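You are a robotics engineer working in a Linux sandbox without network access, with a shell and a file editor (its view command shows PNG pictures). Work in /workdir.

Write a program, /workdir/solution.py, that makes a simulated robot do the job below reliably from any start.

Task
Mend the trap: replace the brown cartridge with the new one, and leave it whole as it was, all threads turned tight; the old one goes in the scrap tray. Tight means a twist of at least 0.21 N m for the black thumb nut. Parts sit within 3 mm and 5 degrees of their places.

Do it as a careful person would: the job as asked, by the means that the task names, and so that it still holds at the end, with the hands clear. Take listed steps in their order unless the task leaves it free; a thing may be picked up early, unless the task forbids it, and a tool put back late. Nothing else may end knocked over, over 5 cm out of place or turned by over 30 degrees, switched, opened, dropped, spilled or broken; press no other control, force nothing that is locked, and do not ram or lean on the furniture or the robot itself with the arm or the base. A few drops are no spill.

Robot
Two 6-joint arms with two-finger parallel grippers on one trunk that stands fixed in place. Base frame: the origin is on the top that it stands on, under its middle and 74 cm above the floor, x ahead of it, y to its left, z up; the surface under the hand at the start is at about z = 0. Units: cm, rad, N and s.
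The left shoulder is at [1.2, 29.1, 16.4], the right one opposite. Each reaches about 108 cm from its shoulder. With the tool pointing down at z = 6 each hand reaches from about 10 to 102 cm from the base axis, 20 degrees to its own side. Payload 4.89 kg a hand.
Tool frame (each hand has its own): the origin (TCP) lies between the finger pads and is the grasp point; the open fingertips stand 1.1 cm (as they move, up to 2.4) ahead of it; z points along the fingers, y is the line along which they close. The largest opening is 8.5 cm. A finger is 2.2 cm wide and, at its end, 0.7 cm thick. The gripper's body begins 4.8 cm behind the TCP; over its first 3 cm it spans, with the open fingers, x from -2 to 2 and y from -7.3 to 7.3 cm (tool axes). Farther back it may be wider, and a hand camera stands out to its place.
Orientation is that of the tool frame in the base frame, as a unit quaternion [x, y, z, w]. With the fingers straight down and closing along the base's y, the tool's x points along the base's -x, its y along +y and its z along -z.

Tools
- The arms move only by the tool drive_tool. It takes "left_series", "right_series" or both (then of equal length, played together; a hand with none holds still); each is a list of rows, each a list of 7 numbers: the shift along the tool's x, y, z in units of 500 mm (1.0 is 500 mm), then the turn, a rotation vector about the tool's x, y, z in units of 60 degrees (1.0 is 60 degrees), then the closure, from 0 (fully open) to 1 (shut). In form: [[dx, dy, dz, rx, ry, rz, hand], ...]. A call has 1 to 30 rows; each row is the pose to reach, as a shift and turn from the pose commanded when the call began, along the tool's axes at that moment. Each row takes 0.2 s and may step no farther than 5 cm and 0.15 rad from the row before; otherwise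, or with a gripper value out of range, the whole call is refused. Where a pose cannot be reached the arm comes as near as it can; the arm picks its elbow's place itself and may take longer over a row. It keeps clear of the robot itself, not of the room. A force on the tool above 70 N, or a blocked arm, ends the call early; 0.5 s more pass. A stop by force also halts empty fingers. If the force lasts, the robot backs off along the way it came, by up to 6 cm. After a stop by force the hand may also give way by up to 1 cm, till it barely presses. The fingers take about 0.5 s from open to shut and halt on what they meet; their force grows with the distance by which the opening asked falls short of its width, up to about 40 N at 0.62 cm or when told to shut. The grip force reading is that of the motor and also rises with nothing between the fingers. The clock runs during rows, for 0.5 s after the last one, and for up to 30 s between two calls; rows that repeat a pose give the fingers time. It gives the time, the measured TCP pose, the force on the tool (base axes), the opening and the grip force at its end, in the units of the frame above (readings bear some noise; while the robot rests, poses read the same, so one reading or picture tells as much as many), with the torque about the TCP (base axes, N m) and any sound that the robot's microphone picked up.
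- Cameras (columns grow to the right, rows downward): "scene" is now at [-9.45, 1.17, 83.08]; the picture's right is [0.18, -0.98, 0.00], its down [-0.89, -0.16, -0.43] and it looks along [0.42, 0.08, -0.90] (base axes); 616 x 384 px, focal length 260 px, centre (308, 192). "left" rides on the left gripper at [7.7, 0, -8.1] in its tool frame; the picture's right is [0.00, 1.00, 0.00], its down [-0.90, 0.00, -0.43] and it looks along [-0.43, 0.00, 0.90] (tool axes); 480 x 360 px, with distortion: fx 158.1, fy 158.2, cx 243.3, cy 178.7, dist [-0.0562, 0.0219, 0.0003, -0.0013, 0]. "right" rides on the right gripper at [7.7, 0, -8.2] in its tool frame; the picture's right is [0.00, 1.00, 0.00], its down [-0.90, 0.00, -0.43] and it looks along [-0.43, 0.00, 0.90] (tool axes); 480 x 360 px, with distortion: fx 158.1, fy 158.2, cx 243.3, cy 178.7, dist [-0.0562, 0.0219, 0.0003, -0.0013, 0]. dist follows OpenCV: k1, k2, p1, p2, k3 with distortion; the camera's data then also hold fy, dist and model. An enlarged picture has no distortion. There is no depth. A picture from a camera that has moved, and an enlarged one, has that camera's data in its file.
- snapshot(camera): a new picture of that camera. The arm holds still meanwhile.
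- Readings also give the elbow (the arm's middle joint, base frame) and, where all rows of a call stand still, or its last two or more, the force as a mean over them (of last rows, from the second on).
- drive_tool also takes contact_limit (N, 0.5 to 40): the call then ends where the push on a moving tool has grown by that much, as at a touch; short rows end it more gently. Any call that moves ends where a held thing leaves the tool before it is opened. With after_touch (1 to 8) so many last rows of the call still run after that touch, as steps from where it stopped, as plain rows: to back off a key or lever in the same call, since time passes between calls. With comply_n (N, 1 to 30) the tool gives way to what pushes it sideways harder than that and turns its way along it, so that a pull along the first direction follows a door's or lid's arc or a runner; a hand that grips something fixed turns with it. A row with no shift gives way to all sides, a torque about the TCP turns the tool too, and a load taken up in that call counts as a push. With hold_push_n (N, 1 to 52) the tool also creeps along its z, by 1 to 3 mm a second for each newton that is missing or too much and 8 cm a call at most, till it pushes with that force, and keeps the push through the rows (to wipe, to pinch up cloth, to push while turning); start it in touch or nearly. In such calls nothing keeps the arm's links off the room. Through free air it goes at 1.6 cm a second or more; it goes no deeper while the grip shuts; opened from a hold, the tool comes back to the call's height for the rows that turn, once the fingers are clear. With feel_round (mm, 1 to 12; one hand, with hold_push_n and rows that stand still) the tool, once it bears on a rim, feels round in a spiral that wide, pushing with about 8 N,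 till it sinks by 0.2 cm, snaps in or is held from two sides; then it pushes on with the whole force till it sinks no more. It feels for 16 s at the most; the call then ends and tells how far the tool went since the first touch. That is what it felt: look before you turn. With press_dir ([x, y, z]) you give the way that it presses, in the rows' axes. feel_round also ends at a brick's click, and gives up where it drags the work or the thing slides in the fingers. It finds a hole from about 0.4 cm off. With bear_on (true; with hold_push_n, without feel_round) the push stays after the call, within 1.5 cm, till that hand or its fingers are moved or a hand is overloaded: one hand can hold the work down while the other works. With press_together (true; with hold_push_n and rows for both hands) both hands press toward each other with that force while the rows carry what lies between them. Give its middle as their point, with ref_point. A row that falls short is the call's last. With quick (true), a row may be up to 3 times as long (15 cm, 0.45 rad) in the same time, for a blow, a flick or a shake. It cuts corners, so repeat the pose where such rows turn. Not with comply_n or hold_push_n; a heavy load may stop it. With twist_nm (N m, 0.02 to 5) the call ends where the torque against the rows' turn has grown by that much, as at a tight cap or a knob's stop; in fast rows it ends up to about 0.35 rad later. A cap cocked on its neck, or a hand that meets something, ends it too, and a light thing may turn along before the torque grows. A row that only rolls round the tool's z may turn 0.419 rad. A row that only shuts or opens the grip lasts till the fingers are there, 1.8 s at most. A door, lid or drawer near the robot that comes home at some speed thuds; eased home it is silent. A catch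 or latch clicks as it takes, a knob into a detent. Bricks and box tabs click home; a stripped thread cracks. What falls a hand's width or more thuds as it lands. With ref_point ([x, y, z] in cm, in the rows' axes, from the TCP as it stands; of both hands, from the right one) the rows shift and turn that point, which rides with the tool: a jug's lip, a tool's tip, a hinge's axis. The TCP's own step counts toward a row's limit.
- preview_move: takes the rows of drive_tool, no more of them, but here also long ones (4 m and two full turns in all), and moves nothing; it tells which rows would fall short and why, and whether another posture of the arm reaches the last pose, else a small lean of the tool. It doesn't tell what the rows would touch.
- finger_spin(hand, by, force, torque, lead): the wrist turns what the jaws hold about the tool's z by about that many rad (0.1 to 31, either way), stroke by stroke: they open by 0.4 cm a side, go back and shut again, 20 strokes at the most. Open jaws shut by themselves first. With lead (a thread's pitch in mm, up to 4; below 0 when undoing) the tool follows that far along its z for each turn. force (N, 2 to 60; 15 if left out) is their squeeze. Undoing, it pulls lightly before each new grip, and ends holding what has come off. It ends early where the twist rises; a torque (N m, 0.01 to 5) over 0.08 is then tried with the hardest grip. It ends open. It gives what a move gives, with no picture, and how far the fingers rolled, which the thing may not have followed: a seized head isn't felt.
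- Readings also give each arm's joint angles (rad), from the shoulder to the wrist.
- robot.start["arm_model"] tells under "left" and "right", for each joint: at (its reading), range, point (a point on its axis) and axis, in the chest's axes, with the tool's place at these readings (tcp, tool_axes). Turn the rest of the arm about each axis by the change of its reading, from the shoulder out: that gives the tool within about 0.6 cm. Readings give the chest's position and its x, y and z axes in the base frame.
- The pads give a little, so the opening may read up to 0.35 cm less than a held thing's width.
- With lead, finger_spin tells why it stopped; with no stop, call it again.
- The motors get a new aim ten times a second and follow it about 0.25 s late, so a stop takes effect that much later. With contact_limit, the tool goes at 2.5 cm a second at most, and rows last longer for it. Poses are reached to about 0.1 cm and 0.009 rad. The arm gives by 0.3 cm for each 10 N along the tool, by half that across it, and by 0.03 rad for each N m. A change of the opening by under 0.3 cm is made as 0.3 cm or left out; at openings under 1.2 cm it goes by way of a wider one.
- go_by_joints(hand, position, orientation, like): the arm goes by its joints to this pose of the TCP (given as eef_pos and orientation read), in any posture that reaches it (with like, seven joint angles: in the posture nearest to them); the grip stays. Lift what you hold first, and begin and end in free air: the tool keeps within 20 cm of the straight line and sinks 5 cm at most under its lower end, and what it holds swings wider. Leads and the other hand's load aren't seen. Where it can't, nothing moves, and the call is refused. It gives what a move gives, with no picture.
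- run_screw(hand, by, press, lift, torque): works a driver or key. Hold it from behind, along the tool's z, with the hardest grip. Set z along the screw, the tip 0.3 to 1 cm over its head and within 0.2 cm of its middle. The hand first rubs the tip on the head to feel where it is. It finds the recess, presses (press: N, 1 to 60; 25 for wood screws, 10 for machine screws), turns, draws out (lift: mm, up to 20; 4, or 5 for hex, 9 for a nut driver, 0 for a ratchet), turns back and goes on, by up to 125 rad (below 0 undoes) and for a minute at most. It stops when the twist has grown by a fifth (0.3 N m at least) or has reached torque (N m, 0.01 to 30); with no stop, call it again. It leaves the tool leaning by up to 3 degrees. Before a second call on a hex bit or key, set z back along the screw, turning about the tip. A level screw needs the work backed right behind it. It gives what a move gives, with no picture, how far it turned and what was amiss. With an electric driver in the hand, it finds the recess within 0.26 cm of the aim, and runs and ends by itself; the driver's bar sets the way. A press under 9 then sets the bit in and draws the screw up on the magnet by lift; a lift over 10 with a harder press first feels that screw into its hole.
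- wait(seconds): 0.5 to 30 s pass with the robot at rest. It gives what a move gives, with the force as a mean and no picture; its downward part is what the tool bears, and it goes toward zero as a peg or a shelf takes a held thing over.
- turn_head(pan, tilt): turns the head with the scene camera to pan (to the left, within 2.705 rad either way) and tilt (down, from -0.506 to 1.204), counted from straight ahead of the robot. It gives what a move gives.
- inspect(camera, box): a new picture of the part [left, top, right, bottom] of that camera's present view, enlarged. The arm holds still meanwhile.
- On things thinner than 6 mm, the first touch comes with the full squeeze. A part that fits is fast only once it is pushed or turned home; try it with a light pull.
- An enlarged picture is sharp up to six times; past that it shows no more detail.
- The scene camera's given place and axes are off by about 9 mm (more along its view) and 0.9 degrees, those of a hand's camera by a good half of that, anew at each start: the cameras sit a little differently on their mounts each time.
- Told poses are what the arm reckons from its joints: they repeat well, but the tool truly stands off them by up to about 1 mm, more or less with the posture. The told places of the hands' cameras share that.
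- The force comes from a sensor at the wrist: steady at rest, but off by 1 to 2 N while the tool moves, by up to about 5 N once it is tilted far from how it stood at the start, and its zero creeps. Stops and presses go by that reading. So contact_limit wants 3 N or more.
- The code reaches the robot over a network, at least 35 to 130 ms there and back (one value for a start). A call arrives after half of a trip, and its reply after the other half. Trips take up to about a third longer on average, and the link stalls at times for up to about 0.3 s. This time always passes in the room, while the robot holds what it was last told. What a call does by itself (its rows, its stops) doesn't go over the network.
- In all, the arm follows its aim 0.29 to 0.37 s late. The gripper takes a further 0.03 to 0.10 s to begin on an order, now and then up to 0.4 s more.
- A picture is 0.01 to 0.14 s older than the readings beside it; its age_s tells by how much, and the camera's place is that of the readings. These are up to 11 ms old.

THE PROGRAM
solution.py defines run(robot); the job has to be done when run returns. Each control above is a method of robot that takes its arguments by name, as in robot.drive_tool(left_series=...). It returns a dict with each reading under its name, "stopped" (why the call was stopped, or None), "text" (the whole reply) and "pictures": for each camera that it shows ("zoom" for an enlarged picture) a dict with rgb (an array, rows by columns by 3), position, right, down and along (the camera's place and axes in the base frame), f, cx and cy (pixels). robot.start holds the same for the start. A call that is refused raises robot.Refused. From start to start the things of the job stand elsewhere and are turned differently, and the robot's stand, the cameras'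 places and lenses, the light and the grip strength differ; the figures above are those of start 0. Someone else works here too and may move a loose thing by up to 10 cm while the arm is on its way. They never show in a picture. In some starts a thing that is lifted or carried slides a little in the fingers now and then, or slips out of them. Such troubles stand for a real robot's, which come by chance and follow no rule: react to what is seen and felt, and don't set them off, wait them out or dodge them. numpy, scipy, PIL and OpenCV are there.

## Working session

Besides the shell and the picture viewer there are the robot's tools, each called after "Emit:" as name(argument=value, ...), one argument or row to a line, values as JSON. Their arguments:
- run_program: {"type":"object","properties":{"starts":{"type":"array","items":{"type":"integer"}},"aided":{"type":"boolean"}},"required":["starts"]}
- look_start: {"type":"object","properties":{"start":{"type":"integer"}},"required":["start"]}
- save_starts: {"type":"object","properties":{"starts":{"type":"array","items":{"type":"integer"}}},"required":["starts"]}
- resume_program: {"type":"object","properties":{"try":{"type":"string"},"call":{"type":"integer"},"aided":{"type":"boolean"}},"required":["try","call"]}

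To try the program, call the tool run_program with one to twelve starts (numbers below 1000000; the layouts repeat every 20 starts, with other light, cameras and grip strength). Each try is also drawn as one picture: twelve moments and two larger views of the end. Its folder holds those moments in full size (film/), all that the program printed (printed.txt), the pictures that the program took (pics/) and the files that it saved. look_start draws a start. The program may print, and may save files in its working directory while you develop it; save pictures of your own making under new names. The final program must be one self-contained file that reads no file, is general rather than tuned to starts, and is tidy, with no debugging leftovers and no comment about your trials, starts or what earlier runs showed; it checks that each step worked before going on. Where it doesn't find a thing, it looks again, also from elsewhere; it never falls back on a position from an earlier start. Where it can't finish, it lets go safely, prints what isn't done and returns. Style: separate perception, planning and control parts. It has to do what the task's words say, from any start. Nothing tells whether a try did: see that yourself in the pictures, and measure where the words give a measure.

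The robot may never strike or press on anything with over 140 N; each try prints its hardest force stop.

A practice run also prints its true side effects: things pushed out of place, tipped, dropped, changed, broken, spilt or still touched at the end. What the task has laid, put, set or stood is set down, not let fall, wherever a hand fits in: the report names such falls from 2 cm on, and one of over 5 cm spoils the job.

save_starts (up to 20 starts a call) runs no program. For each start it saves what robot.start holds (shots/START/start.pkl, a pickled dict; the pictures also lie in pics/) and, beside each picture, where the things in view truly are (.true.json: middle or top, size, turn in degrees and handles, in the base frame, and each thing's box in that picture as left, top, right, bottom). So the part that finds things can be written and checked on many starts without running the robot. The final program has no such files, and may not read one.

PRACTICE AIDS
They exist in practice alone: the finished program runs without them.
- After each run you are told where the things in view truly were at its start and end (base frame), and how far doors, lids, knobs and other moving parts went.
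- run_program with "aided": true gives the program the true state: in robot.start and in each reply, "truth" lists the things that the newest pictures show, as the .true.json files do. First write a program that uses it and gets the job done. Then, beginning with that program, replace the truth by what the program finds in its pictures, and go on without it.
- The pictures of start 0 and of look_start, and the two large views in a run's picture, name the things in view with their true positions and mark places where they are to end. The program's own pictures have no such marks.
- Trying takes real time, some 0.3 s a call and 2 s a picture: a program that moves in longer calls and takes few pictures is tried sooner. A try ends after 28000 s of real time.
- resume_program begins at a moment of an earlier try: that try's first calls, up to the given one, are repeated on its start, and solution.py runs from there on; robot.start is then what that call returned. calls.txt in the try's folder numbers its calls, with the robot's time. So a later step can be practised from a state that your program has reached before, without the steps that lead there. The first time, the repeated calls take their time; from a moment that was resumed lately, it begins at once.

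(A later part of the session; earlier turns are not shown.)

```bash
cd /workdir; cat src/f_job.py; cat dev/measure.py
```

```text
# ======================================================================================
# The job
# ======================================================================================

LEFT_REST, RIGHT_ASIDE = np.array([50.0, 36.0, 44.0]), np.array([46.0, -30.0, 38.0])
WORKPLACE, WORK_REACH = np.array([28.0, 0.0, 0.0]), 42.0     # the bench in front of the robot
HIGH, LOOKOUT, OVERVIEW = 34.0, 26.0, 21.0                   # heights of the grasp point
LIKELY, PLAIN = 0.40, 0.65      # the merit at which a sighting counts, and at which it is beyond doubt
TIGHT = 0.21                                                 # the twist that a nut has to bear
ATTEMPTS = 8


@dataclass(eq=False)
class Part:
    """A part and where it is: on the trap, lying about, in the hand, or lost if none of these."""
    kind: Kind
    side: int = 0               # which stud a nut belongs on
    foot: float = None          # the height of its foot while it is on the trap
    solid: Solid = None         # its pose while it lies about
    held: Solid = None          # its pose about the grasp point, at yaw 0, while it is in the hand
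    lean: float = 0.0           # the hand's lean at which it has that pose
    place: np.ndarray = None    # where it was last known to be
    yaw: float = None           # the hand's yaw when it last held the part
    threaded: bool = False

    @property
    def fitted(self):
        return self.foot is not None

    @property
    def parked(self):
        return self.solid is not None and self.solid.upright and self.solid.foot < 0.1

    def forget(self, place):
        self.foot = self.solid = self.held = self.yaw = None
        self.place, self.lean, self.threaded = place, 0.0, False


class Job:
    def __init__(self, robot):
        self.robot = robot
        self.hand, self.left = Hand(robot, "right"), Hand(robot, "left")
        self.eyes = Eyes(robot, self.hand)
        self.nuts = [Part(NUT, side, NUT.seat) for side in (-1, 1)]
        self.bar, self.hood, self.old = (Part(kind, 0, kind.seat) for kind in (BAR, HOOD, OLD))
        self.new = Part(NEW)
        self.parts = [*self.nuts, self.bar, self.hood, self.old, self.new]
        self.trap = self.tray = self.bench = None
        self.failed_grips = []
        self.easy_yaw = 0.0     # the yaw in the middle of the wrist's range over the trap

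    def steps(self):
        first, second = self.nuts
        return [("find the trap", self.survey),
                ("take off the first nut", lambda: self.lay_aside(first)),
                ("take off the second nut", lambda: self.lay_aside(second)),
                ("take off the clamp bar", lambda: self.lay_aside(self.bar)),
                ("take off the hood", lambda: self.lay_aside(self.hood)),
                ("put the brown cartridge in the scrap tray", self.scrap),
                ("fit the new cartridge", lambda: self.fit(self.new)),
                ("fit the hood", lambda: self.fit(self.hood)),
                ("fit the clamp bar", lambda: self.fit(self.bar)),
                ("put on the second nut", lambda: self.start_nut(second)),
                ("put on the first nut", lambda: self.start_nut(first)),
                ("turn both nuts tight", self.fasten),
                ("check the trap and the scrap tray", self.check)]

    # ---- What stands where ------------------------------------------------------------

    @property
    def carried(self):
        return next((part for part in self.parts if part.held is not None), None)

    def seat(self, part):
        return self.trap.stud(part.side)

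    def solids(self, without=None):
        parts = [part.kind.standing(self.seat(part), part.foot, self.trap.yaw) if part.fitted else part.solid
                 for part in self.parts if part is not without]
        return self.trap.base() + self.trap.posts() + [solid for solid in parts if solid is not None]

    def room(self, without=None):
        return self.bench.including(self.solids(without), self.tray)

    def supports(self):
        """The level tops, besides the bench, on which a fallen part may have come to rest."""
        floor = [box(*TRAY_HALF, 0.0, TRAY_FLOOR, self.tray.centre, heading(self.tray.axes[:, 0]))] if self.tray else []
        return floor + self.trap.base()

    def survey(self):
        hand = self.hand
        self.left.move(at(self.left.aim, max(self.left.aim[2], HIGH)), 0.0)
        self.left.move(LEFT_REST, 0.0)
        hand.move(at(hand.aim, max(hand.aim[2], HIGH)), 0.0)
        for pan, tilt in ((0.0, 1.15), (0.5, 1.0), (-0.5, 1.0)):
            if apart(hand.aim, RIGHT_ASIDE) > 10:
                hand.move(RIGHT_ASIDE, 0.0)
            self.eyes.turn_head(pan, tilt)
            centre = spin(pan) @ WORKPLACE
            scene = self.eyes.from_head(centre, 0.66 * WORK_REACH)
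            rough = [calibrate([scene], trap, np.full(6, 1e-5), [0.8, 0.8, 0.1])[1:]
                     for trap in spot_traps(scene, centre, WORK_REACH)]
            rough = [trap for trap, share in sorted(rough, key=lambda entry: -entry[1]) if share > 0.8]
            if any(self.measure_trap(trap) for trap in rough[:2]):
                break
        else:
            raise Setback("the trap is not in sight")
        for part in self.parts:
            part.place = self.seat(part)
        self.eyes.scene_mount = calibrate([scene], self.trap, SCENE_MOUNT_ERROR, [1e-4] * 3)[0]
        self.tray = find_tray(scene, centre, WORK_REACH) or self.tray
        self.sight(self.new, scene, self.trap.place, WORK_REACH)
        if not self.search(self.new):
            raise Setback("the new cartridge is not to be found")
        known = self.solids() + ([self.tray] if self.tray else [])
        self.bench = Room.from_bare(*bare_bench(scene, centre, WORK_REACH, known))

    def measure_trap(self, rough):
        """Look at the trap from all round, and fit its pose and the hand camera's mount."""
        hand, eyes = self.hand, self.eyes
        hand.jaws(FULL_OPENING)
        hand.move(at(hand.aim, max(hand.aim[2], HIGH)), hand.yaw)
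        hand.move(at(rough.place, HIGH), rough.yaw - np.pi / 2)
        hand.move(at(rough.place, 26.0))
        eyes.hand_mount = np.zeros(6)
        views = [eyes.from_hand(at(rough.place, 7.0), 13.0)]
        _, trap, share = calibrate(views, rough, np.full(6, 1e-5), [1.5, 1.5, 0.05])
        if share < 0.6:
            return False
        for quarter, along, across in ((-2, 0, 0), (-1, -4, -3), (-1, 4, -3), (0, 0, 0), (1, 0, 0)):
            hand.move(None, trap.yaw + quarter * np.pi / 2)
            hand.move(at(trap.place + spin(trap.yaw) @ (along, across, 0), 19.0))
            views.append(eyes.from_hand(at(trap.place, 9.0), 8.5))
        mount, trap, share = calibrate(views, trap, HAND_MOUNT_ERROR, [0.7, 0.7, 0.03])
        if share < 0.75:
            return False
        eyes.hand_mount, self.trap, self.easy_yaw = mount, trap, np.mean(hand.roll_range())
        return True

    def sighting(self, part, view, place, reach):
        """The best (merit, pose) of a part within reach of a place in a view."""
        places = resting_places(self.bench, self.supports(), place, reach)
        poses = part.kind.rest_poses()[:None if self.bench else 1]      # at first all things stand
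        return find_part(view, part.kind, places, poses, self.solids(part))

    def sight(self, part, view, place, reach):
        """Note where a part is if a view shows it within reach of a place. Returns whether it does."""
        merit, solid = self.sighting(part, view, place, 1.5)
        if merit < PLAIN and reach > 1.5:
            merit, solid = fittest([(merit, solid), self.sighting(part, view, place, reach)])
        if merit > LIKELY:
            part.solid, part.place = solid, solid.centre
        return merit > LIKELY

    def refresh(self, view):
        """Note in passing whether any part that lies about has been moved."""
        for part in self.parts:
            known = part.solid
            if known is not None and view.takes_in(known, self.solids(part)):
                if self.sight(part, view, known.centre, 12.0) and apart(part.place, known.centre) < 0.8:
                    part.solid = known

    def views_round(self, place):
        """Views of a place from two sides, of the whole bench, and then of the bench bit by bit."""
        corners = [self.trap.place + (x, y, 0) for x in (8, -10) for y in (-14, 14)]
        for number, spot in enumerate([place, place] + corners + corners):
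            yaw = self.easy_yaw + np.pi / 2 * (-1) ** (number + (number > 5))
            if number == 2:
                self.travel(RIGHT_ASIDE, 0.0, RIGHT_ASIDE[2])
                yield self.eyes.from_head(WORKPLACE, 0.66 * WORK_REACH), WORKPLACE, WORK_REACH
            for stand in (spot, (spot + self.trap.place) / 2):
                if self.can_go(at(stand, LOOKOUT), yaw):
                    self.travel(stand, yaw, LOOKOUT)
                    yield self.eyes.from_hand(at(spot, 2.0), 17.0), spot, 19.0
                    break

    def search(self, part):
        return any(self.sight(part, *look) for look in self.views_round(part.place))

    def feel_for(self, part):
        """Feel whether a part is at its place on the trap, seated or not."""
        kind = part.kind
        self.travel(self.seat(part), self.trap_yaw(), TRAP_TOP + kind.height + TIP + 1.0)
        foot = self.height_at(self.seat(part), kind.seat + kind.height) - kind.height
        part.foot = foot if foot > kind.seat - 0.3 else None
        return part.fitted

    def locate(self, part):
        """Find a part whose place is not known, by sight or by touch, whichever is likelier first."""
        if part.fitted or part.solid is not None:
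            return
        ways = [self.search, self.feel_for]
        if apart(part.place, self.seat(part)) < 1.5:
            ways.reverse()
        if not any(way(part) for way in ways):
            raise Setback(f"the {part.kind.name} is not to be found")

    # ---- Moving about -----------------------------------------------------------------

    def rise(self, z):
        if self.hand.aim[2] < z - 0.05:
            self.hand.move(at(self.hand.aim, z), step=2.5)

    def travel(self, position, yaw, z=None):
        """Go to above a position, high enough for the hand and its load to pass over the trap.
        A wide turn is made at the end of the way that is farther from the trap."""
        hand, load = self.hand, self.carried
        z = z or TRAP_TOP + 0.5 + (load.kind.slide - load.held.foot if load else TIP + 1.5)
        self.rise(z)
        if hand.lean:
            hand.move(lean=0.0)
        there = at(position, hand.aim[2])
        if abs(yaw - hand.yaw) > 0.8:
            early = float(np.clip(yaw, *hand.roll_range()))
            if (load and apart(there, self.trap.place) < apart(hand.aim, self.trap.place)
                    and hand.reaches([(hand.aim, early, 0.0), (there, yaw, 0.0)])):
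                hand.move(None, early)
            else:
                hand.move(there, hand.yaw + np.clip(yaw - hand.yaw, -0.8, 0.8))
                hand.move(None, yaw)
        if apart(hand.aim, there) + abs(yaw - hand.yaw) > 1e-3:
            hand.move(there, yaw)
        if hand.aim[2] > z + 0.05:
            hand.move(at(position, z))

    def can_go(self, position, yaw, margin=0.5, slanted=()):
        """Whether the arm gets over a position and down to it, with a margin to all sides, and on
        to some leant poses and up from them."""
        hand = self.hand
        top = max(hand.aim[2], OVERVIEW, position[2])
        stops = [at(position, z) for z in np.linspace(top, position[2], 5)]
        stops += [at(position, z) + margin * spin(angle)[:, 0]
                  for z in ((top + position[2]) / 2, position[2]) for angle in np.radians([0, 90, 180, 270])]
        poses = [(at(hand.aim, top), hand.yaw, 0.0)] + [(stop, yaw, 0.0) for stop in stops]
        for point, _, lean in slanted:
            poses += [(point, yaw, lean / 2)] + [(at(point, z), yaw, lean) for z in np.linspace(point[2], top, 4)]
        return hand.reaches(poses)

    def choose(self, part, options):
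        """The best of these grips of a part that is in reach, if there is any."""
        ranked = ranked_grips(self.room(part), options, self.failed_grips, self.hand.yaw, part.yaw)
        return next((grip for margin in (0.5, 0.0) for grip in ranked[:12]
                     if self.can_go(grip.position, grip.yaw, margin)), None)

    def trap_yaw(self):
        """The yaw at which the fingers close across the line of the studs."""
        return float(min(aligned_yaws(self.trap.yaw), key=lambda yaw: abs(yaw - self.easy_yaw)))

    def height_at(self, place, expected):
        """Feel with the shut fingertips how high the top is at a place."""
        hand = self.hand
        self.rise(expected + TIP + 3.0)
        hand.jaws(0)
        hand.move(at(place, hand.aim[2]))
        hand.lower(expected + TIP - 0.6, limit=5)
        height = hand.position[2] - TIP
        self.rise(hand.aim[2] + 1.5)
        return height

    # ---- Picking up and setting down --------------------------------------------------

    def take(self, part):
        self.locate(part)
        if not part.fitted:
            self.fetch(part)
        elif part.kind is NUT:
            self.unscrew(part)
        else:
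            self.lift_off(part)

    def pick(self, part, solid, position):
        """Come down on a part from just above it, and grip it."""
        hand = self.hand
        hand.move(at(position, hand.aim[2]))
        hand.settle()
        part.forget(position)
        if hand.lower(position[2], limit=5, slow=0):
            hand.move(hand.aim + 0.2 * UP)
        if hand.aim[2] > position[2] + 0.8 or not hand.grip(2 * solid.extent(hand.aim_axes[:, 1])):
            raise Setback(f"the fingers did not get hold of the {part.kind.name}")
        part.held = solid.moved(-position).placed(0.0, -hand.yaw)

    def lift_off(self, part):
        hand, kind = self.hand, part.kind
        self.travel(self.trap.place, self.trap_yaw())
        hand.jaws(FULL_OPENING)
        solid = kind.standing(self.trap.place, part.foot, self.trap.yaw)
        self.pick(part, solid, grasp_point(kind, solid))
        if hand.glide(hand.aim + 3.0 * UP, step=0.5, contact_limit=20):
            raise Setback(f"the {kind.name} sticks")

    def approach(self, part):
        """Get the hand just above a part that lies about, looking again on the way in case it has
        been moved. Returns the grip for it, or nothing if it is not to be seen or got at."""
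        hand, kind = self.hand, part.kind
        for _ in range(5):
            place, grip = part.solid.centre, self.choose(part, grips(kind, part.solid))
            if grip is None:
                return None
            hand.jaws(grip.opening)
            self.travel(grip.position, grip.yaw, OVERVIEW)
            view = self.eyes.from_hand(place, 14.0)
            self.refresh(view)
< truncated lines 306-349 >
...orget(part.place)
        hand.move(at(hand.aim, max(hand.aim[2], grip[2]) + 1.0))
        hand.move(at(grip, hand.aim[2]), lean=first)
        if hand.lower(grip[2], limit=5) or not hand.grip(part.kind.width):
            raise Setback(f"the fingers did not get hold of the {part.kind.name}")
        part.held, part.lean = held, second
        self.travel(grip, hand.yaw, OVERVIEW)

    def knock_flat(self, part):
        """Push the bar between the open fingers, which stands on its narrow side, over on its face."""
        hand = self.hand
        hand.jaws(6.5)
        hand.move(at(hand.aim, TIP + 1.6), step=0.5)
        hand.glide(hand.aim + 4.0 * hand.aim_axes[:, 1], step=0.3, contact_limit=8)
        part.solid = BAR.standing(part.place + 1.8 * hand.aim_axes[:, 1], 0.0, hand.yaw)
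        part.place = part.solid.centre

    def set_down(self, position, yaw):
        """Leave the carried part on the bench; if it is not upright, a quarter turn nearer to that."""
        part = self.carried
        tip = to_be_tipped(part.held) and not part.lean
        self.release(position, yaw)
        if not part.solid.upright and part.kind is BAR:
            self.knock_flat(part)
        elif tip:
            self.grip_aslant(part)
            self.release(*self.parking_spot(part))
        self.withdraw(OVERVIEW if self.hand.lean else part.solid.top + TIP + 2)

    def free_spot(self, part, room, booked):
        """The best pose in reach for setting a part down, if there is any."""
        held = part.held or part.kind.standing((0, 0), -part.kind.hang)
        spots = islice(parking_spots(room, booked, part.kind, held, part.lean, self.trap.place), 120)
        return next((spot for spot in spots if self.can_go(*spot, 1.5, slanted_poses(held, part.lean, *spot))), None)

    def parking_spot(self, part):
        """Where to set a part down, if possible leaving room for those that are yet to come off."""
        room = self.room(part).including([self.tray] if self.tray else [])
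        booked = [drum(4.5, 0.0, 1.0, self.new.place)] if self.new.solid is not None else []
        for other in (self.hood, self.bar):
            spot = other is not part and other.fitted and self.old.fitted and self.free_spot(other, room, booked)
            booked += [finger_room(other.kind, *spot)] if spot else []
        spot = self.free_spot(part, room, booked) or self.free_spot(part, room, [])
        if spot is None:
            raise Setback(f"there is no room for the {part.kind.name}")
        return spot

    def lay_aside(self, part):
        """Bring a part from wherever it is to stand on a free spot of the bench."""
        self.locate(part)
        if part.fitted:
            self.travel(self.seat(part), self.trap_yaw(), OVERVIEW)
            self.refresh(self.eyes.from_hand(self.trap.place, 22.0))
            spot = self.parking_spot(part)
            self.take(part)
            self.set_down(*spot)
        elif not part.parked:
            self.take_upright(part)
            self.set_down(*self.parking_spot(part))

    def take_upright(self, part):
        """Get a part into the hand by its middle and the right way up."""
        self.locate(part)
        if part.fitted:
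            self.lay_aside(part)
        for _ in range(6):
            self.fetch(part)
            if part.held.upright and apart(part.held.centre, (0, 0)) < 0.5:
                return
            self.set_down(*self.parking_spot(part))
        raise Setback(f"the {part.kind.name} does not stand up")

    def tray_spot(self):
        held, yaws = self.old.held, aligned_yaws(heading(self.tray.axes[:, 0]), np.pi / 2)
        for x, y in ((0, 0), (0, -1), (1, -1), (-1, -1), (1, 0), (-1, 0), (0, 1), (1, 1), (-1, 1)):
            position = at(self.tray.to_base(np.array([4.0 * x, 2.0 * y, 0])), TRAY_FLOOR - held.foot)
            grip = self.choose(self.old, [Grip(position, float(yaw), opening_for(held)) for yaw in yaws])
            if grip:
                return position, grip.yaw
        raise Setback("the scrap tray is out of reach")

    def sight_tray(self, view, place, reach):
        tray = find_tray(view, place, reach + TRAY_HALF[0])
        self.tray = tray or self.tray
        return tray is not None

    def scrap(self):
        if not self.tray and not any(self.sight_tray(*look) for look in self.views_round(self.trap.place)):
            raise Setback("the scrap tray is not to be found")
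        self.take(self.old)
        for _ in range(3):
            position, yaw = self.tray_spot()
            self.travel(position, yaw)
            place = self.tray.centre
            self.sight_tray(self.eyes.from_hand(place, 18.0), place, 14.0)
            if apart(self.tray.centre, place) < 1.0:
                break
        self.release(position, yaw)
        self.withdraw(self.old.solid.top + TIP + 2)

    # ---- Fitting parts ----------------------------------------------------------------

    def captive(self):
        """Whether the held part is stopped to both sides, as in its seat."""
        sideways = 0.35 * self.hand.aim_axes[:, 1]
        return self.hand.pull(sideways) + self.hand.pull(-sideways) > 5.0

    def insert(self, part, yaw, foot):
        """Take a part and lower it into its seat, feeling for the seat if it stops short."""
        hand, kind, place = self.hand, part.kind, self.seat(part)
        self.take_upright(part)
        self.travel(place, yaw)
        hand.settle()
        if not hand.lower(foot + kind.hang - 0.4, limit=5, slow=3.5):
            raise Setback(f"the {kind.name} met nothing")
        if hand.position[2] > foot + kind.hang + 0.15:
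            hand.feel_in()
            hand.glide(hand.aim + 0.25 * UP)
            if apart(hand.position, place) > 0.7 or not self.captive():
                raise Setback(f"the {kind.name} did not go into its seat")

    def fit(self, part):
        kind = part.kind
        self.insert(part, self.trap_yaw(), kind.seat)
        self.hand.jaws(kind.opening)
        part.foot, part.place, part.held = kind.seat, self.trap.place, None
        top = kind.seat + kind.height
        if abs(self.height_at(self.trap.place, top) - top) > 0.3:
            part.forget(self.trap.place)
            raise Setback(f"the {kind.name} does not sit right")

    # ---- The nuts ---------------------------------------------------------------------

    def grip_nut(self, nut, by):
        """Grip a nut on its stud, with the wrist set so that it can turn it by so much. Where that
        allows, the fingers go where they last were on it, so that the grip itself does not twist it."""
        hand, position = self.hand, at(self.seat(nut), nut.foot + NUT.hang)
        there = apart(hand.aim, position) < 0.5 and hand.aim[2] < position[2] + 1.0
        low, high = hand.roll_range()
        if there and hand.held_width and low - 0.1 < hand.yaw + by < high + 0.1:
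            return
        hand.jaws(NUT.opening)
        if not there:
            self.travel(position, np.clip(hand.yaw, self.easy_yaw - 2.2, self.easy_yaw + 2.2))
            low, high = hand.roll_range()
        yaw = stroke_start(hand.yaw, low - min(by, 0), high - max(by, 0), nut.yaw)
        if abs(yaw - hand.yaw) > 0.005:
            hand.move(None, yaw)
        blocked = not there and hand.lower(position[2], limit=5, slow=0)
        if not blocked and np.abs(hand.position - position).max() > 0.1:
            hand.resync(hand.yaw)
            hand.move(position)
        if blocked or not hand.grip(NUT.width + 0.05):
            nut.forget(position)
            raise Setback("the fingers did not get hold of the nut")

    def turn_nut(self, nut, by, **guards):
        """Turn a nut (anticlockwise, which undoes it, if above 0). Returns why it stopped, if it did."""
        self.grip_nut(nut, by)
        start = self.hand.yaw
        stopped = self.hand.roll(start + by, THREAD_PITCH, **guards)
        risen = (self.hand.yaw - start) * THREAD_PITCH / (2 * np.pi)
        nut.foot, nut.yaw = float(np.clip(nut.foot + risen, NUT.seat, THREAD_START)), self.hand.yaw
        return stopped

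    def on_thread(self):
        return self.hand.pull(0.3 * UP) > 4.0

    def unscrew(self, nut):
        hand = self.hand
        for _ in range(12):
            self.turn_nut(nut, 2 * STROKE)
            if nut.foot > THREAD_START - 1.5 * THREAD_PITCH and not self.on_thread():
                if not hand.glide(hand.aim + 1.5 * UP, step=0.25, contact_limit=8):
                    nut.forget(hand.aim)
                    nut.held = NUT.standing((0, 0), -NUT.hang)
                    return
        raise Setback("the nut does not come off")

    def start_nut(self, nut):
        """Set a nut on its stud and turn it until it has caught the thread."""
        hand = self.hand
        if nut.threaded:
            return
        self.insert(nut, self.easy_yaw + 2.0, THREAD_START)
        hand.glide(hand.aim - 0.12 * UP)
        hand.roll(hand.roll_range()[0], THREAD_PITCH, twist_nm=0.2)
        nut.held = None
        for _ in range(3):
            nut.foot = THREAD_START - 0.05
            self.grip_nut(nut, -2 * STROKE)
            hand.glide(hand.aim - 0.1 * UP)
            if self.turn_nut(nut, -2 * STROKE, twist_nm=0.2):
                raise Setback("the nut sits askew on its thread")
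            nut.threaded = self.on_thread()
            if nut.threaded:
                return
        raise Setback("the nut does not catch the thread")

    def run_down(self, nut):
        """Spin a nut down to a little above the bar."""
        while nut.foot > NUT.seat + 2.5 * THREAD_PITCH:
            if self.turn_nut(nut, -2 * STROKE, twist_nm=0.16):
                self.turn_nut(nut, SHORT_STROKE, step=0.1)
                return

    def snug(self, nut):
        """Turn a nut slowly until it begins to bear."""
        if not any(self.turn_nut(nut, -SHORT_STROKE, step=0.085, twist_nm=0.12) for _ in range(20)):
            nut.threaded = False
            raise Setback("the nut does not come to bear")

    def level(self):
        """Bring both nuts to just above the level bar. The bar rocks on the hood, so each nut's
        seat is felt while the other nut stands a like way above its own."""
        first, second = self.nuts
        for nut in self.nuts:
            self.run_down(nut)
        for nut, back in ((second, SHORT_STROKE), (first, SHORT_STROKE), (second, 1.0)):
            self.snug(nut)
            self.turn_nut(nut, back, step=0.1)
        self.turn_nut(first, 1.0 - SHORT_STROKE, step=0.1, twist_nm=0.12)

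    def tighten(self, nut, by):
        """Turn a nut a little further. Returns whether it bears well over the twist that is asked for."""
        return self.turn_nut(nut, -by, step=0.035, twist_nm=1.8 * TIGHT) or self.hand.twist > 1.6 * TIGHT

    def fasten(self):
        """Turn the nuts tight by turns, a little at a time, so that they share the load."""
        for nut in self.nuts:
            self.start_nut(nut)
        self.level()
        for nut in self.nuts:
            self.hand.jaws(NUT.opening)
            if abs(self.height_at(self.seat(nut), TRAP_TOP) - TRAP_TOP) > 0.3:
                nut.forget(self.seat(nut))
                raise Setback("a nut is not down on the bar")
        turning = self.nuts
        for by in [0.3] + [0.17] * 45:
            loose = [nut for nut in turning if not self.tighten(nut, by)]
            if not loose and turning == self.nuts:
                break
            turning = loose or self.nuts
        else:
            raise Setback("the nuts do not get tight")
        for nut in self.nuts[::-1]:     # a stop comes at a peak of the twist, so nip them up a little more
            self.turn_nut(nut, -0.25, step=0.05)

    # ---- Ending -----------------------------------------------------------------------

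    def check(self):
        """Look whether the trap is whole and the brown cartridge still lies in the tray."""
        old = self.old
        self.withdraw()
        self.travel(self.trap.place, self.trap_yaw() - np.pi / 2, OVERVIEW)
        if trap_support(self.eyes.from_hand(at(self.trap.place, 9.0), 8.5), self.trap, (4, 5, 6), 4) < 0.7:
            raise Setback("the trap does not look whole")
        for look in self.views_round(old.place):
            self.sight_tray(*look)
            if self.sight(old, *look):
                break
        else:
            raise Setback("the brown cartridge is not to be seen")
        if not self.tray.spans(old.place):
            self.scrap()

    def withdraw(self, z=OVERVIEW):
        """Let go of whatever the fingers rest on, go up and stand the hand upright."""
        hand = self.hand
        if hand.closure == 1 and hand.width > 0.5:
            hand.jaws(hand.width + 1.5)
        self.rise(z)
        if hand.lean:
            hand.move(lean=0.0)

    def recover(self):
        """After a setback, get the hand empty and clear."""
        hand, part = self.hand, self.carried
        hand.rest()
        hand.resync(hand.yaw)
        if part and not hand.held_width:
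            part.forget(hand.position)
        elif part:
            self.rise(OVERVIEW)
            self.set_down(*self.parking_spot(part))
        self.withdraw()

    def attempt(self, step):
        """Do a step, trying again after setbacks. Returns the last setback if it never works."""
        trouble = None
        for _ in range(ATTEMPTS):
            try:
                if trouble:
                    self.recover()
                step()
                return None
            except (Setback, self.robot.Refused) as setback:
                trouble = setback
        return trouble

    def put_down_here(self):
        """As a last resort, leave the carried part on whatever is under it."""
        part = self.carried
        if part:
            part.forget(self.hand.aim)
            self.hand.lower(TIP + 0.2)

    def let_go(self):
        """Put down what is still in the hand, and get the hand clear."""
        if self.carried and self.attempt(self.recover):
            self.attempt(self.put_down_here)
        self.attempt(lambda: self.withdraw(HIGH))


def run(robot):
    job = Job(robot)
    steps = job.steps()
    for number, (_, step) in enumerate(steps):
        trouble = job.attempt(step)
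        if trouble:
            print(f"Stopped: {trouble}. Not done: {'; '.join(name for name, _ in steps[number:])}.")
            break
    job.let_go()

_check = Job.check
def _check2(self):
    _check(self); h = self.hand; out = []
    for nut in self.nuts:
        h.jaws(NUT.opening); self.grip_nut(nut, -2); T = []
        self.eyes.from_hand(h.position - 2 * UP, 12)
        for k in range(3):
            T.append(h.robot.drive_tool(**h._series([(np.zeros(3), UP * 0.04), (np.zeros(3), UP * 0.08)]))['right_torque'][2]); h.rest(); h.resync(h.yaw)
        self.eyes.from_hand(h.position - 2 * UP, 12); out.append([round(t * 100) for t in T])
    _say('TORQUES', out); print(out)
Job.check = _check2
```

```bash
cd /workdir; cat src/e_ctl.py; cat dev/build.sh
```

```text
# ======================================================================================
# Control
# ======================================================================================

STROKE = 2.8         # the wrist rolls this far to either side of its middle
SHORT_STROKE = 2.4   # a turn that leaves half a turn of that range for choosing the grip
GIVE = 0.03          # cm that the arm gives along the tool for each newton


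class Setback(Exception):
    """A step did not work; it may be tried again."""


class Slipped(Setback):
    """The held part has left the fingers."""


class Hand:
    """One arm and its gripper, moved to poses given by position, yaw and lean."""

    def __init__(self, robot, side):
        self.robot, self.side = robot, side
        self.held_width = None
        self.note(robot.start)
        self.closure = float(np.clip(1 - self.width / FULL_OPENING, 0, 1))
        self.yaw = self.lean = 0.0
        self.resync(self.yaw)

    def note(self, reply):
        side = self.side
        self.position = np.array(reply[f"{side}_eef_pos"], float)
        self.axes = Rotation.from_quat(reply[f"{side}_orientation"]).as_matrix()
        self.width = reply[f"{side}_width"]
        self.force = np.array(reply.get(f"{side}_mean force", reply[f"{side}_contact_force"]), float)
        self.twist = reply[f"{side}_torque"][2]
        self.wrist = reply[f"{side}_joint angles"][-1]
        return reply

    def resync(self, near_yaw):
        """Take the measured pose for the commanded one, as after a stop."""
        self.aim, self.aim_axes = self.position.copy(), self.axes
        self.yaw = near_yaw + wrap(heading(self.axes[:, 1]) - np.pi / 2 - near_yaw)

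    def _series(self, rows):
        return {f"{self.side}_series": [[*map(float, np.r_[shift / 50, turn / np.radians(60)]), self.closure]
                                        for shift, turn in rows]}

    def _drive(self, rows, **guards):
        return self.note(self.robot.drive_tool(**self._series(rows), **guards)).get("stopped")

    def _check_hold(self):
        if self.held_width and self.width < 0.5 * self.held_width:
            self.held_width = None
            raise Slipped("the part slipped out of the fingers")

    def _row(self, pose):
        """The shift and turn from the commanded pose to this one, going the way the yaw goes."""
        turn = Rotation.from_matrix(self.aim_axes.T @ tool_axes(*pose[3:])).as_rotvec()
        if abs(pose[3] - self.yaw) > 2 and (turn @ self.aim_axes[2]) * (pose[3] - self.yaw) < 0:
            turn = turn * (1 - 2 * np.pi / np.linalg.norm(turn))
        return (pose[:3] - self.aim) @ self.aim_axes, turn

    @staticmethod
    def _way(start, end, step, turn):
        count = max(1, int(np.ceil(max(np.linalg.norm(end[:3] - start[:3]) / step,
                                       np.linalg.norm(end[3:] - start[3:]) / turn))))
        return list(np.linspace(start, end, count + 1)[1:])

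    def glide(self, position=None, yaw=None, lean=None, step=4.0, rest=1, **guards):
        """Move straight to a pose. Returns why the move was stopped, if it was."""
        start = np.r_[self.aim, self.yaw, self.lean]
        end = np.r_[self.aim if position is None else position,
                    self.yaw if yaw is None else yaw, self.lean if lean is None else lean]
        way = self._way(start, end, step, 0.135) + [end] * rest
        stopped = None
        while way and not stopped:
            poses, way, before = way[:30], way[30:], self.yaw
            stopped = self._drive([self._row(pose) for pose in poses], **guards)
            self.aim, (self.yaw, self.lean) = poses[-1][:3], poses[-1][3:]
            self.aim_axes = tool_axes(self.yaw, self.lean)
            if stopped or "hold_push_n" in guards:
                self.resync((before + self.yaw) / 2)
            self._check_hold()
        return stopped

    def move(self, position=None, yaw=None, lean=None, step=4.0):
        """Move through free air."""
        rolling = position is None and lean is None and not self.lean
        position, yaw = self.aim if position is None else position, self.yaw if yaw is None else yaw
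        stopped = self.roll(yaw) if rolling else self.glide(position, yaw, lean, step)
        if not stopped and self._miss() > 0.2:
            self.resync(self.yaw)
            stopped = self.glide(position, yaw, lean, step)
        if stopped or self._miss() > 0.6:
            self.resync(self.yaw)
            raise Setback(f"the arm did not get where it should ({stopped or 'out of reach'})")

    def _miss(self):
        """How far the tool, or a point 10 cm from it, is from where it was sent."""
        askew = Rotation.from_matrix(self.axes.T @ self.aim_axes).magnitude()
        return max(np.linalg.norm(self.position - self.aim), 10 * askew)

    def settle(self):
        """Take out what the arm's friction has left between the aim and the measured place."""
        aim = self.aim
        if apart(self.position, aim) > 0.08:
            self.glide(aim + 0.6 * at(aim - self.position, 0))
            self.aim = aim

    def lower(self, z, limit=4.0, slow=2.5):
        """Go straight down to a height, the last part slowly. Returns whether it touched first."""
        if self.aim[2] > z + slow + 0.5 and self.glide(at(self.aim, z + slow), step=0.5, rest=0,
                                                       contact_limit=limit):
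            return True
        return bool(self.glide(at(self.aim, z), step=0.25, contact_limit=limit))

    def roll(self, yaw, pitch=0.0, step=0.41, **guards):
        """Turn about the upright tool's axis, rising by a thread's pitch for each turn."""
        start, count = self.yaw, max(1, int(np.ceil(abs(yaw - self.yaw) / step)))
        turns = np.r_[np.linspace(0, yaw - start, count + 1)[1:], yaw - start]
        stopped = self._drive([(-UP * turn * pitch / (2 * np.pi), -UP * turn) for turn in turns], **guards)
        self.aim = self.aim + UP * turns[-1] * pitch / (2 * np.pi)
        self.aim_axes, self.yaw = self.aim_axes @ spin(-turns[-1]), yaw
        if stopped:
            self.rest()
            self.resync((start + yaw) / 2)
        self._check_hold()
        return stopped

    def rest(self):
        """Stand still for a moment, so that the arm and the fingers catch up."""
        return self._drive([(np.zeros(3), np.zeros(3))] * 3)

    def roll_range(self):
        """The least and the greatest yaw for a stroke of the wrist where the hand now is."""
        middle = self.yaw + self.wrist
        return middle - STROKE, middle + STROKE

    def jaws(self, opening):
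        self.held_width = None
        self.closure = float(np.clip(1 - opening / FULL_OPENING, 0, 1))
        if self.rest():
            self.resync(self.yaw)

    def grip(self, width):
        """Shut the fingers. Returns whether they hold something of that width; the pads give a little."""
        self.jaws(0)
        if -0.35 <= self.width - width <= 0.18:
            self.held_width = width
        return self.held_width is not None

    def pull(self, shift):
        """The force with which the held part resists a small shift; the hand then goes back."""
        start = self.aim
        self.glide(rest=2)
        place, force, way = self.position, self.force, shift / np.linalg.norm(shift)
        self.glide(start + shift, step=0.15, rest=2)
        felt = (force - self.force) @ way
        shortfall = (shift - (self.position - place)) @ way
        self.glide(start)
        return (felt + shortfall / GIVE) / 2

    def feel_in(self):
        """Feel round under a light push until the held part sinks in or is held from two sides."""
        self.glide(rest=2, hold_push_n=10, feel_round=4)

    def reaches(self, poses):
        """Whether the arm can go through these (position, yaw, lean) in turn."""
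        start, rows = np.r_[self.aim, self.yaw, self.lean], []
        for position, yaw, lean in poses:
            end = np.r_[position, yaw, lean]
            rows += [self._row(pose) for pose in self._way(start, end, 15.0, 1.0)]
            start = end
        return "every row is in reach" in self.robot.preview_move(**self._series(rows[:30]))["text"]


class Eyes:
    """Takes enlarged pictures of a place with the hand's camera or the scene camera."""

    def __init__(self, robot, hand):
        self.robot, self.hand = robot, hand
        self.hand_mount, self.scene_mount = np.zeros(6), np.zeros(6)
        start = robot.start["pictures"][hand.side]
        self._lens = start
        self._eye = (np.array(start["position"]) - hand.position) @ hand.axes
        self._axes = np.array([start[key] for key in ("right", "down", "along")]) @ hand.axes
        self._scene = robot.start["pictures"]["scene"]

    def turn_head(self, pan, tilt):
        self.hand.note(self.robot.turn_head(pan=pan, tilt=tilt))
        self._scene = self.robot.snapshot(camera="scene")["pictures"]["scene"]

    def _zoom(self, camera, whole, pixel, half_height):
        rows, columns = whole["rgb"].shape[:2]
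        half = np.array([columns, rows]) * np.clip(half_height / rows, 1 / 12, 0.5)
        middle = np.clip(pixel, half, np.array([columns, rows]) - half)
        frame = [int(value) for value in np.r_[middle - half, middle + half]]
        return self.robot.inspect(camera=camera, box=frame)["pictures"]["zoom"]

    def from_hand(self, point, reach):
        hand, lens = self.hand, self._lens
        local = self._axes @ ((point - hand.position) @ hand.axes - self._eye)
        depth = max(local[2], 1.0)
        pixel = lens["f"] * local[:2] / depth + (lens["cx"], lens["cy"])
        picture = self._zoom(hand.side, lens, pixel, lens["f"] * reach / depth)
        return View(picture, self.hand_mount, finger_solids(hand.position, hand.axes, hand.width))

    def from_head(self, point, reach):
        whole = View(self._scene, self.scene_mount)
        picture = self._zoom("scene", self._scene, whole.project(point), whole.scale(point) * reach)
        return View(picture, self.scene_mount)
#!/bin/bash
# build.sh [spy|final] [extra files]
cd /workdir; m=$1; shift
cat src/a_model.py src/b_see.py src/c_parts.py src/d_plan.py src/e_ctl.py src/f_job.py > solution.py
if [ "$m" != final ]; then cat dev/spy.py "$@" >> solution.py; fi
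python3 -m py_compile solution.py && wc -l solution.py
```

```bash
cd /workdir; cat tmp/lg.py; cat dev/spy.py; for s in 56 59 60 57; do echo == $s; tail -c 2500 runs/023_start$s/printed.txt; done
```

```text
import sys,re,ast
d,a,b=sys.argv[1],int(sys.argv[2]),int(sys.argv[3]); keep=sys.argv[4].split(',') if len(sys.argv)>4 else []; full=len(sys.argv)>5
n=0; prev=None; pv=0
for l in open(f'runs/{d}/log.txt'):
    l=l.rstrip(); m=re.match(r'  (\d+) ',l)
    if m: n=int(m[1])
    if not a<=n<=b: continue
    if ' inspect ' in l:
        T=ast.literal_eval(l[l.index('['):]); l=l[:l.index('[')]+' '.join(f'{t[0]}{t[1]}y{t[2]:.0f}t{t[3]}' for t in T if t[0] in keep)
    elif ' preview ' in l:
        pv+=1
        if pv>2: continue
        l=l[:150]
    elif m:
        if not full and 'stopped' not in l: prev=l; continue
    if not ' preview ' in l and pv: 
        if pv>2: print(f'   ..{pv} previews')
        pv=0
    if l.startswith('# find') and not any(k in l for k in keep): continue
    l=re.sub(r"\[-1.83, .*3.4\]","ALL",l); l=re.sub(r"Solid\(.*","",l); l=re.sub(r"; the commanded.*","",l); l=re.sub(r" t=[\d.]+ drive","",l); l=re.sub(r"\(array\((.*)\), (.....).*\)",r"\1 \2",l)
    if prev and not full and l.startswith(('>','!')): print('   @',re.search(r'p=.*w=\S+',prev)[0]); prev=None
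    print(l[:170])


# ---------------- development only ----------------
import json as _json, traceback as _tb, time as _time
_log = open('log.txt', 'w'); _pics = open('pics.jsonl', 'w')
def _say(*a): print(*a, file=_log, flush=True)
_NAMES = {'black thumb nut': 'nut', 'red clamp bar': 'bar', 'clear trap hood': 'hood', 'brown cartridge': 'old', 'new cartridge': 'new', 'scrap tray': 'tray'}
class _Spy:
    def __init__(s, robot): s.r = robot; s.start = robot.start; s.Refused = robot.Refused; s.n = 0; s.truth = []; s.t = 0; s.job = None
    def __getattr__(s, name):
        f = getattr(s.r, name)
        def call(**kw):
            r = f(**kw); s.n += 1; s.t = r.get('time', s.t)
            rows = kw.get('right_series'); g = {k: v for k, v in kw.items() if not k.endswith('series')}
            extra = [l for l in r['text'].split('\n') if not l.startswith(('left', 'right', 'chest', 'head', 'time'))]
            if name == 'inspect':
                s.truth = [x for x in r.get('truth', []) if x['name'] in _NAMES and 'centre' in x]
                z = r['pictures']['zoom']; h = s.job.hand; e = s.job.eyes
                _pics.write(_json.dumps(dict(n=s.n, camera=kw['camera'], eye=list(z['position']), f=z['f'], cx=z['cx'], truth=s.truth, pos=h.position.tolist(), axes=h.axes.tolist(), width=h.width,
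                    mount=(e.scene_mount if kw['camera'] == 'scene' else e.hand_mount).tolist(), trap=s.job.trap and [*s.job.trap.place[:2], s.job.trap.yaw]), default=float) + '\n'); _pics.flush()
                _say(f'  {s.n} inspect', kw['camera'], [(_NAMES[x['name']], x['centre'], x['yaw'], x['tilt']) for x in s.truth])
            elif name == 'preview_move':
                if 'every row' not in r['text']: _say(f'  {s.n} preview', r['text'][:150])
            elif 'right_eef_pos' in r:
                _say(f'  {s.n} t={s.t} {name[:5]} {len(rows) if rows else ""} {g or ""} p={r["right_eef_pos"]} j7={r["right_joint angles"][6]:.2f} w={r["right_width"]} F={r.get("right_mean force", r["right_contact_force"])} Tz={r["right_torque"][2]}', str(extra)[:330] if extra else '')
            return r
        return call
def _trace(cls, names, result=False):
    for n in names:
        def w(f=getattr(cls, n), n=n):
            def g(self, *a, **k):
                show = lambda x: x.kind.name if isinstance(x, Part) else np.round(x, 2).tolist() if isinstance(x, (np.ndarray, float)) else '' if isinstance(x, (View, Solid)) or isinstance(x, list) and len(x) > 3 else f'{np.round(x.position, 1).tolist()} {x.yaw:.2f} w{x.opening:.1f} r{x.rank}' if isinstance(x, Grip) else str(x)[:80]
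                if not result: _say(f'> {n}', *[show(x) for x in a])
                r = f(self, *a, **k)
                if result: _say(f'= {n}', *[show(x) for x in a], '->', show(r))
                return r
            return g
        setattr(cls, n, w())
_trace(Job, ['lay_aside', 'scrap', 'fit', 'fetch', 'set_down', 'insert', 'start_nut', 'run_down', 'snug', 'level', 'fasten', 'check', 'search', 'feel_for', 'recover', 'pick', 'grip_aslant', 'knock_flat', 'release', 'unscrew', 'lift_off', 'turn_nut', 'let_go', 'refresh', 'take_upright'])
_sinit = Exception.__init__
def _sb(self, msg): _sinit(self, msg); _say('! SETBACK', msg); _setbacks.append(f'{_spy.n}:{msg}')
Setback.__init__ = _sb; _setbacks = []
_trace(Job, ['height_at', 'measure_trap', 'choose', 'parking_spot'], True); _trace(Hand, ['pull'], True)
_find, _cal, _run, _init = find_part, calibrate, run, Job.__init__
_KEY = {NUT: 'nut', BAR: 'bar', HOOD: 'hood', OLD: 'old', NEW: 'new'}
def find_part(view, kind, places, *a):
    t0 = _time.process_time(); q, s = _find(view, kind, places, *a); d = ''
    if s is not None:
        T = sorted([x for x in _spy.truth if _NAMES[x['name']] == _KEY[kind]], key=lambda x: apart(x['centre'], s.centre))
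        d = f"{np.round(s.centre, 2).tolist()} z{np.round(s.axes[:, 2], 2).tolist()}" + (f" err {apart(T[0]['centre'], s.centre):.2f} tilt {T[0]['tilt']}" if T else '')
    _say('# find', kind.name, len(places), round(float(q), 2), d, f'{_time.process_time() - t0:.1f}s')
    return q, s
def calibrate(views, *a):
    r = _cal(views, *a); _say('# cal', len(views), np.round(r[0], 3).tolist(), np.round(r[1].place[:2], 2).tolist(), round(r[1].yaw, 3), round(r[2], 2)); return r
def _init2(self, robot): _spy.job = self; _init(self, robot)
Job.__init__ = _init2
def run(robot):
    global _spy
    _spy = _Spy(robot)
    try:
        _run(_spy)
        if _setbacks: print(_setbacks[:6])
    except Exception as e:
        _say(_tb.format_exc()); print('EXC', repr(e)[:200])
        try:
            h = _spy.job.hand; _spy.inspect(camera='right', box=[0, 0, 480, 360]); h.jaws(h.width + 1.4); h.move(at(h.aim, 25)); _spy.inspect(camera='right', box=[0, 0, 480, 360]); h.move(at(h.aim, 36)); h.move(RIGHT_ASIDE); _spy.job.eyes.from_head(WORKPLACE, 28)
        except Exception as e: _say(_tb.format_exc())
== 56
[[29, 13, 34], [15, 23, 4]]
== 59
[[22, 8, 14], [35, 25, 16]]
== 60
[[-9, -19, 48], [10, 24, 21]]
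== 57
[[31, 59, 77], [19, 18, 41]]
```

```bash
cd /workdir; ls runs/023_start59; wc -l runs/023_start59/log.txt; tail -n 3 runs/023_start59/calls.txt; tail -n 60 runs/023_start59/log.txt | cut -c1-420
```

```text
calls.txt
film
film.png
log.txt
pics
pics.jsonl
printed.txt
solution.py
720 runs/023_start59/log.txt
560 1106.7 s inspect
561 1108.3 s drive_tool
562 1110.8 s drive_tool
  508 t=1032.6 drive 6 {'twist_nm': 0.378} p=[28.45, -0.59, 14.11] j7=1.58 w=2.91 F=[-0.6, 0.5, 1.0] Tz=-0.34 ['stopped in row 3 (right hand): the torque grew by the amount asked; the commanded pose is now the measured one']
  509 t=1033.9 drive 3  p=[28.45, -0.59, 14.11] j7=1.57 w=2.91 F=[-0.82, 0.2, 1.57] Tz=-0.25 
> turn_nut thumb nut -0.25
  510 t=1036.9 drive 6  p=[28.42, -0.56, 14.03] j7=1.80 w=2.94 F=[1.3, 2.0, -3.3] Tz=0.27 
> turn_nut thumb nut -0.25
  511 t=1039.8 drive 3  p=[28.42, -0.57, 13.93] j7=1.81 w=4.64 F=[-1.07, -0.19, 0.18] Tz=-0.05 
  512 t=1041.2 drive 3  p=[28.43, -0.59, 17.65] j7=1.81 w=4.64 F=[-0.7, 0.3, -0.1] Tz=-0.04 
  513 t=1042.8 drive 4  p=[28.44, -9.46, 17.65] j7=1.65 w=4.64 F=[-1.2, 0.6, 0.5] Tz=-0.05 
  514 t=1043.9 drive 2  p=[28.44, -9.45, 17.65] j7=1.40 w=4.64 F=[-0.6, 0.8, -0.1] Tz=-0.04 
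  515 t=1046.3 drive 8 {'contact_limit': 5} p=[28.46, -9.44, 14.05] j7=1.40 w=4.64 F=[-0.9, 0.2, 0.8] Tz=-0.03 
  516 t=1047.5 drive 2 {'contact_limit': 5} p=[28.46, -9.44, 14.05] j7=1.40 w=4.64 F=[-0.84, 0.22, 0.95] Tz=-0.03 
  517 t=1049.1 drive 3  p=[28.47, -9.43, 14.07] j7=1.40 w=2.91 F=[-1.0, 0.12, 3.06] Tz=0.06 
  518 t=1051.0 drive 6  p=[28.45, -9.4, 13.97] j7=1.64 w=3.01 F=[-2.6, -0.6, 1.0] Tz=0.3 
> check
  519 t=1052.6 drive 3  p=[28.46, -9.38, 14.07] j7=1.65 w=4.54 F=[-1.19, 0.91, 0.03] Tz=-0.04 
  520 t=1054.2 drive 4  p=[28.43, -9.47, 20.95] j7=1.64 w=4.54 F=[-0.7, 0.2, 0.0] Tz=-0.05 
  521 t=1056.3 drive 7  p=[28.43, -5.04, 20.98] j7=0.93 w=4.54 F=[-0.9, 0.1, 0.3] Tz=-0.05 
  522 t=1057.5 drive 2  p=[28.42, -5.05, 20.97] j7=0.70 w=4.54 F=[-1.3, 0.1, 0.2] Tz=-0.04 
  523 inspect right [('new', [28.5, -5.0, 6.1], 139.0, 0), ('hood', [28.4, -5.0, 6.8], -90.0, 0), ('bar', [28.5, -5.0, 10.9], -89.0, 0), ('nut', [28.5, -0.6, 12.4], -94.0, 0), ('nut', [28.5, -9.4, 12.4], -88.0, 0), ('old', [30.4, 19.2, 3.2], -90.0, 0), ('tray', [30.5, 19.0, 2.0], -90.0, 0)]
  525 t=1059.1 drive 3  p=[28.43, -5.04, 25.98] j7=0.70 w=4.54 F=[-1.7, -0.2, -0.3] Tz=-0.06 
  526 t=1061.5 drive 8  p=[30.24, 19.13, 26.0] j7=0.18 w=4.54 F=[-1.5, -0.6, 0.7] Tz=-0.03 
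  527 t=1063.2 drive 5  p=[30.29, 19.13, 26.01] j7=-1.31 w=4.54 F=[-0.8, -0.4, 0.5] Tz=-0.02 
  528 inspect right [('new', [28.5, -5.0, 6.1], 139.0, 0), ('hood', [28.4, -5.0, 6.8], -90.0, 0), ('bar', [28.5, -5.0, 10.9], -89.0, 0), ('nut', [28.5, -0.6, 12.4], -94.0, 0), ('nut', [28.5, -9.4, 12.4], -88.0, 0), ('old', [30.4, 19.2, 3.2], -90.0, 0), ('tray', [30.5, 19.0, 2.0], -90.0, 0)]
# find brown cartridge 75 0.78 [30.42, 19.11, 3.15] z[0.0, 0.0, 1.0] err 0.09 tilt 0 0.1s
  529 t=1064.8 drive 3  p=[30.28, 19.13, 26.02] j7=-1.31 w=4.54 F=[-0.91, -0.33, 0.53] Tz=-0.03 
  530 t=1066.2 drive 3  p=[30.28, 19.13, 26.01] j7=-1.31 w=4.54 F=[-0.94, -0.32, 0.56] Tz=-0.02 
  531 t=1068.8 drive 9  p=[28.42, -9.5, 25.93] j7=-1.68 w=4.54 F=[-1.2, 0.4, 0.4] Tz=-0.03 
  532 t=1070.3 drive 4  p=[28.49, -9.45, 17.67] j7=-1.68 w=4.54 F=[-0.9, -0.1, 0.7] Tz=-0.04 
  533 t=1071.5 drive 2  p=[28.48, -9.45, 17.67] j7=-1.49 w=4.54 F=[-1.0, -0.4, 0.9] Tz=-0.03 
  534 t=1073.9 drive 8 {'contact_limit': 5} p=[28.51, -9.46, 14.01] j7=-1.49 w=4.54 F=[-0.9, -0.3, 0.6] Tz=-0.04 
  535 t=1075.1 drive 2 {'contact_limit': 5} p=[28.5, -9.46, 14.01] j7=-1.49 w=4.54 F=[-1.01, -0.18, 0.68] Tz=-0.03 
  536 t=1076.6 drive 3  p=[28.51, -9.46, 14.02] j7=-1.49 w=3.01 F=[-0.88, -0.04, 1.24] Tz=0.01 
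  537 inspect right [('new', [28.5, -5.0, 6.1], 139.0, 0), ('hood', [28.4, -5.0, 6.8], -90.0, 0), ('bar', [28.5, -5.0, 10.9], -89.0, 0), ('nut', [28.5, -0.6, 12.4], -94.0, 0), ('nut', [28.5, -9.4, 12.4], -88.0, 0), ('old', [30.4, 19.2, 3.2], -90.0, 0)]
  538 t=1077.9 drive 2  p=[28.5, -9.45, 13.99] j7=-1.43 w=2.94 F=[-1.1, 0.4, 0.7] Tz=0.22 
  539 t=1079.3 drive 3  p=[28.5, -9.45, 13.98] j7=-1.42 w=2.94 F=[-1.14, 0.38, 1.33] Tz=0.13 
  540 t=1080.6 drive 2  p=[28.5, -9.45, 13.97] j7=-1.34 w=2.94 F=[-2.4, -1.0, 0.9] Tz=0.08 
  541 t=1082.0 drive 3  p=[28.5, -9.46, 13.97] j7=-1.33 w=2.91 F=[-1.14, 0.3, 0.78] Tz=-0.07 
  542 t=1084.1 drive 2  p=[28.49, -9.45, 13.98] j7=-1.26 w=2.88 F=[1.6, 2.7, -0.2] Tz=0.14 
  543 t=1085.5 drive 3  p=[28.49, -9.46, 13.98] j7=-1.26 w=2.88 F=[-1.33, 0.58, 0.59] Tz=0.01 
  544 inspect right [('new', [28.5, -5.0, 6.1], 139.0, 0), ('hood', [28.4, -5.0, 6.8], -90.0, 0), ('bar', [28.5, -5.0, 10.9], -89.0, 0), ('nut', [28.5, -0.6, 12.4], -94.0, 0), ('nut', [28.5, -9.4, 12.4], -88.0, 0), ('old', [30.4, 19.2, 3.2], -90.0, 0)]
  545 t=1088.2 drive 3  p=[28.51, -9.44, 14.02] j7=-1.26 w=4.54 F=[-1.09, 0.27, 0.11] Tz=-0.01 
  546 t=1089.6 drive 3  p=[28.51, -9.45, 14.01] j7=-1.26 w=4.54 F=[-1.07, 0.49, 0.45] Tz=0.0 
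  547 t=1091.0 drive 3  p=[28.5, -9.43, 17.79] j7=-1.26 w=4.54 F=[-1.0, 0.3, -0.3] Tz=-0.05 
  548 t=1092.5 drive 4  p=[28.44, -0.63, 17.74] j7=-1.09 w=4.54 F=[-1.1, -0.3, 0.7] Tz=-0.05 
  549 t=1093.7 drive 2  p=[28.44, -0.62, 17.73] j7=-1.32 w=4.54 F=[-0.8, -0.2, 0.2] Tz=-0.03 
  550 t=1096.1 drive 8 {'contact_limit': 5} p=[28.46, -0.58, 14.13] j7=-1.32 w=4.54 F=[-1.4, 0.2, 1.0] Tz=-0.04 
  551 t=1097.3 drive 2 {'contact_limit': 5} p=[28.46, -0.58, 14.12] j7=-1.32 w=4.54 F=[-1.26, -0.03, 0.96] Tz=-0.04 
  552 t=1098.9 drive 3  p=[28.46, -0.58, 14.14] j7=-1.32 w=3.01 F=[-1.31, 0.03, 1.76] Tz=-0.04 
  553 inspect right [('new', [28.5, -5.0, 6.1], 139.0, 0), ('hood', [28.4, -5.0, 6.8], -90.0, 0), ('bar', [28.5, -5.0, 10.9], -89.0, 0), ('nut', [28.5, -0.6, 12.4], -94.0, 0), ('nut', [28.5, -9.4, 12.4], -88.0, 0), ('old', [30.4, 19.2, 3.2], -90.0, 0), ('tray', [30.5, 19.0, 2.0], -90.0, 0)]
  554 t=1100.1 drive 2  p=[28.46, -0.57, 14.14] j7=-1.25 w=3.01 F=[-1.8, 0.5, 1.2] Tz=0.35 
  555 t=1101.5 drive 3  p=[28.46, -0.57, 14.13] j7=-1.25 w=3.01 F=[-1.55, 0.71, 1.58] Tz=0.15 
  556 t=1102.7 drive 2  p=[28.46, -0.56, 14.13] j7=-1.17 w=3.01 F=[-1.0, 0.8, 0.8] Tz=0.25 
  557 t=1104.0 drive 3  p=[28.46, -0.56, 14.13] j7=-1.17 w=3.01 F=[-0.76, 0.79, 1.09] Tz=0.07 
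  558 t=1105.2 drive 2  p=[28.46, -0.55, 14.13] j7=-1.09 w=2.94 F=[-0.9, 0.4, 1.2] Tz=0.16 
  559 t=1106.6 drive 3  p=[28.46, -0.55, 14.13] j7=-1.08 w=2.94 F=[-1.01, 0.42, 1.83] Tz=0.02 
  560 inspect right [('new', [28.5, -5.0, 6.1], 139.0, 0), ('hood', [28.4, -5.0, 6.8], -90.0, 0), ('bar', [28.5, -5.0, 10.9], -89.0, 0), ('nut', [28.5, -0.6, 12.4], -94.0, 0), ('nut', [28.5, -9.4, 12.4], -88.0, 0), ('old', [30.4, 19.2, 3.2], -90.0, 0), ('tray', [30.5, 19.0, 2.0], -90.0, 0)]
TORQUES [[22, 8, 14], [35, 25, 16]]
> let_go
  561 t=1108.3 drive 3  p=[28.46, -0.55, 14.13] j7=-1.08 w=4.45 F=[-1.17, 0.34, 1.05] Tz=-0.03 
  562 t=1110.8 drive 9  p=[28.42, -0.53, 33.95] j7=-1.08 w=4.45 F=[-1.4, 0.5, 0.4] Tz=-0.03 
```

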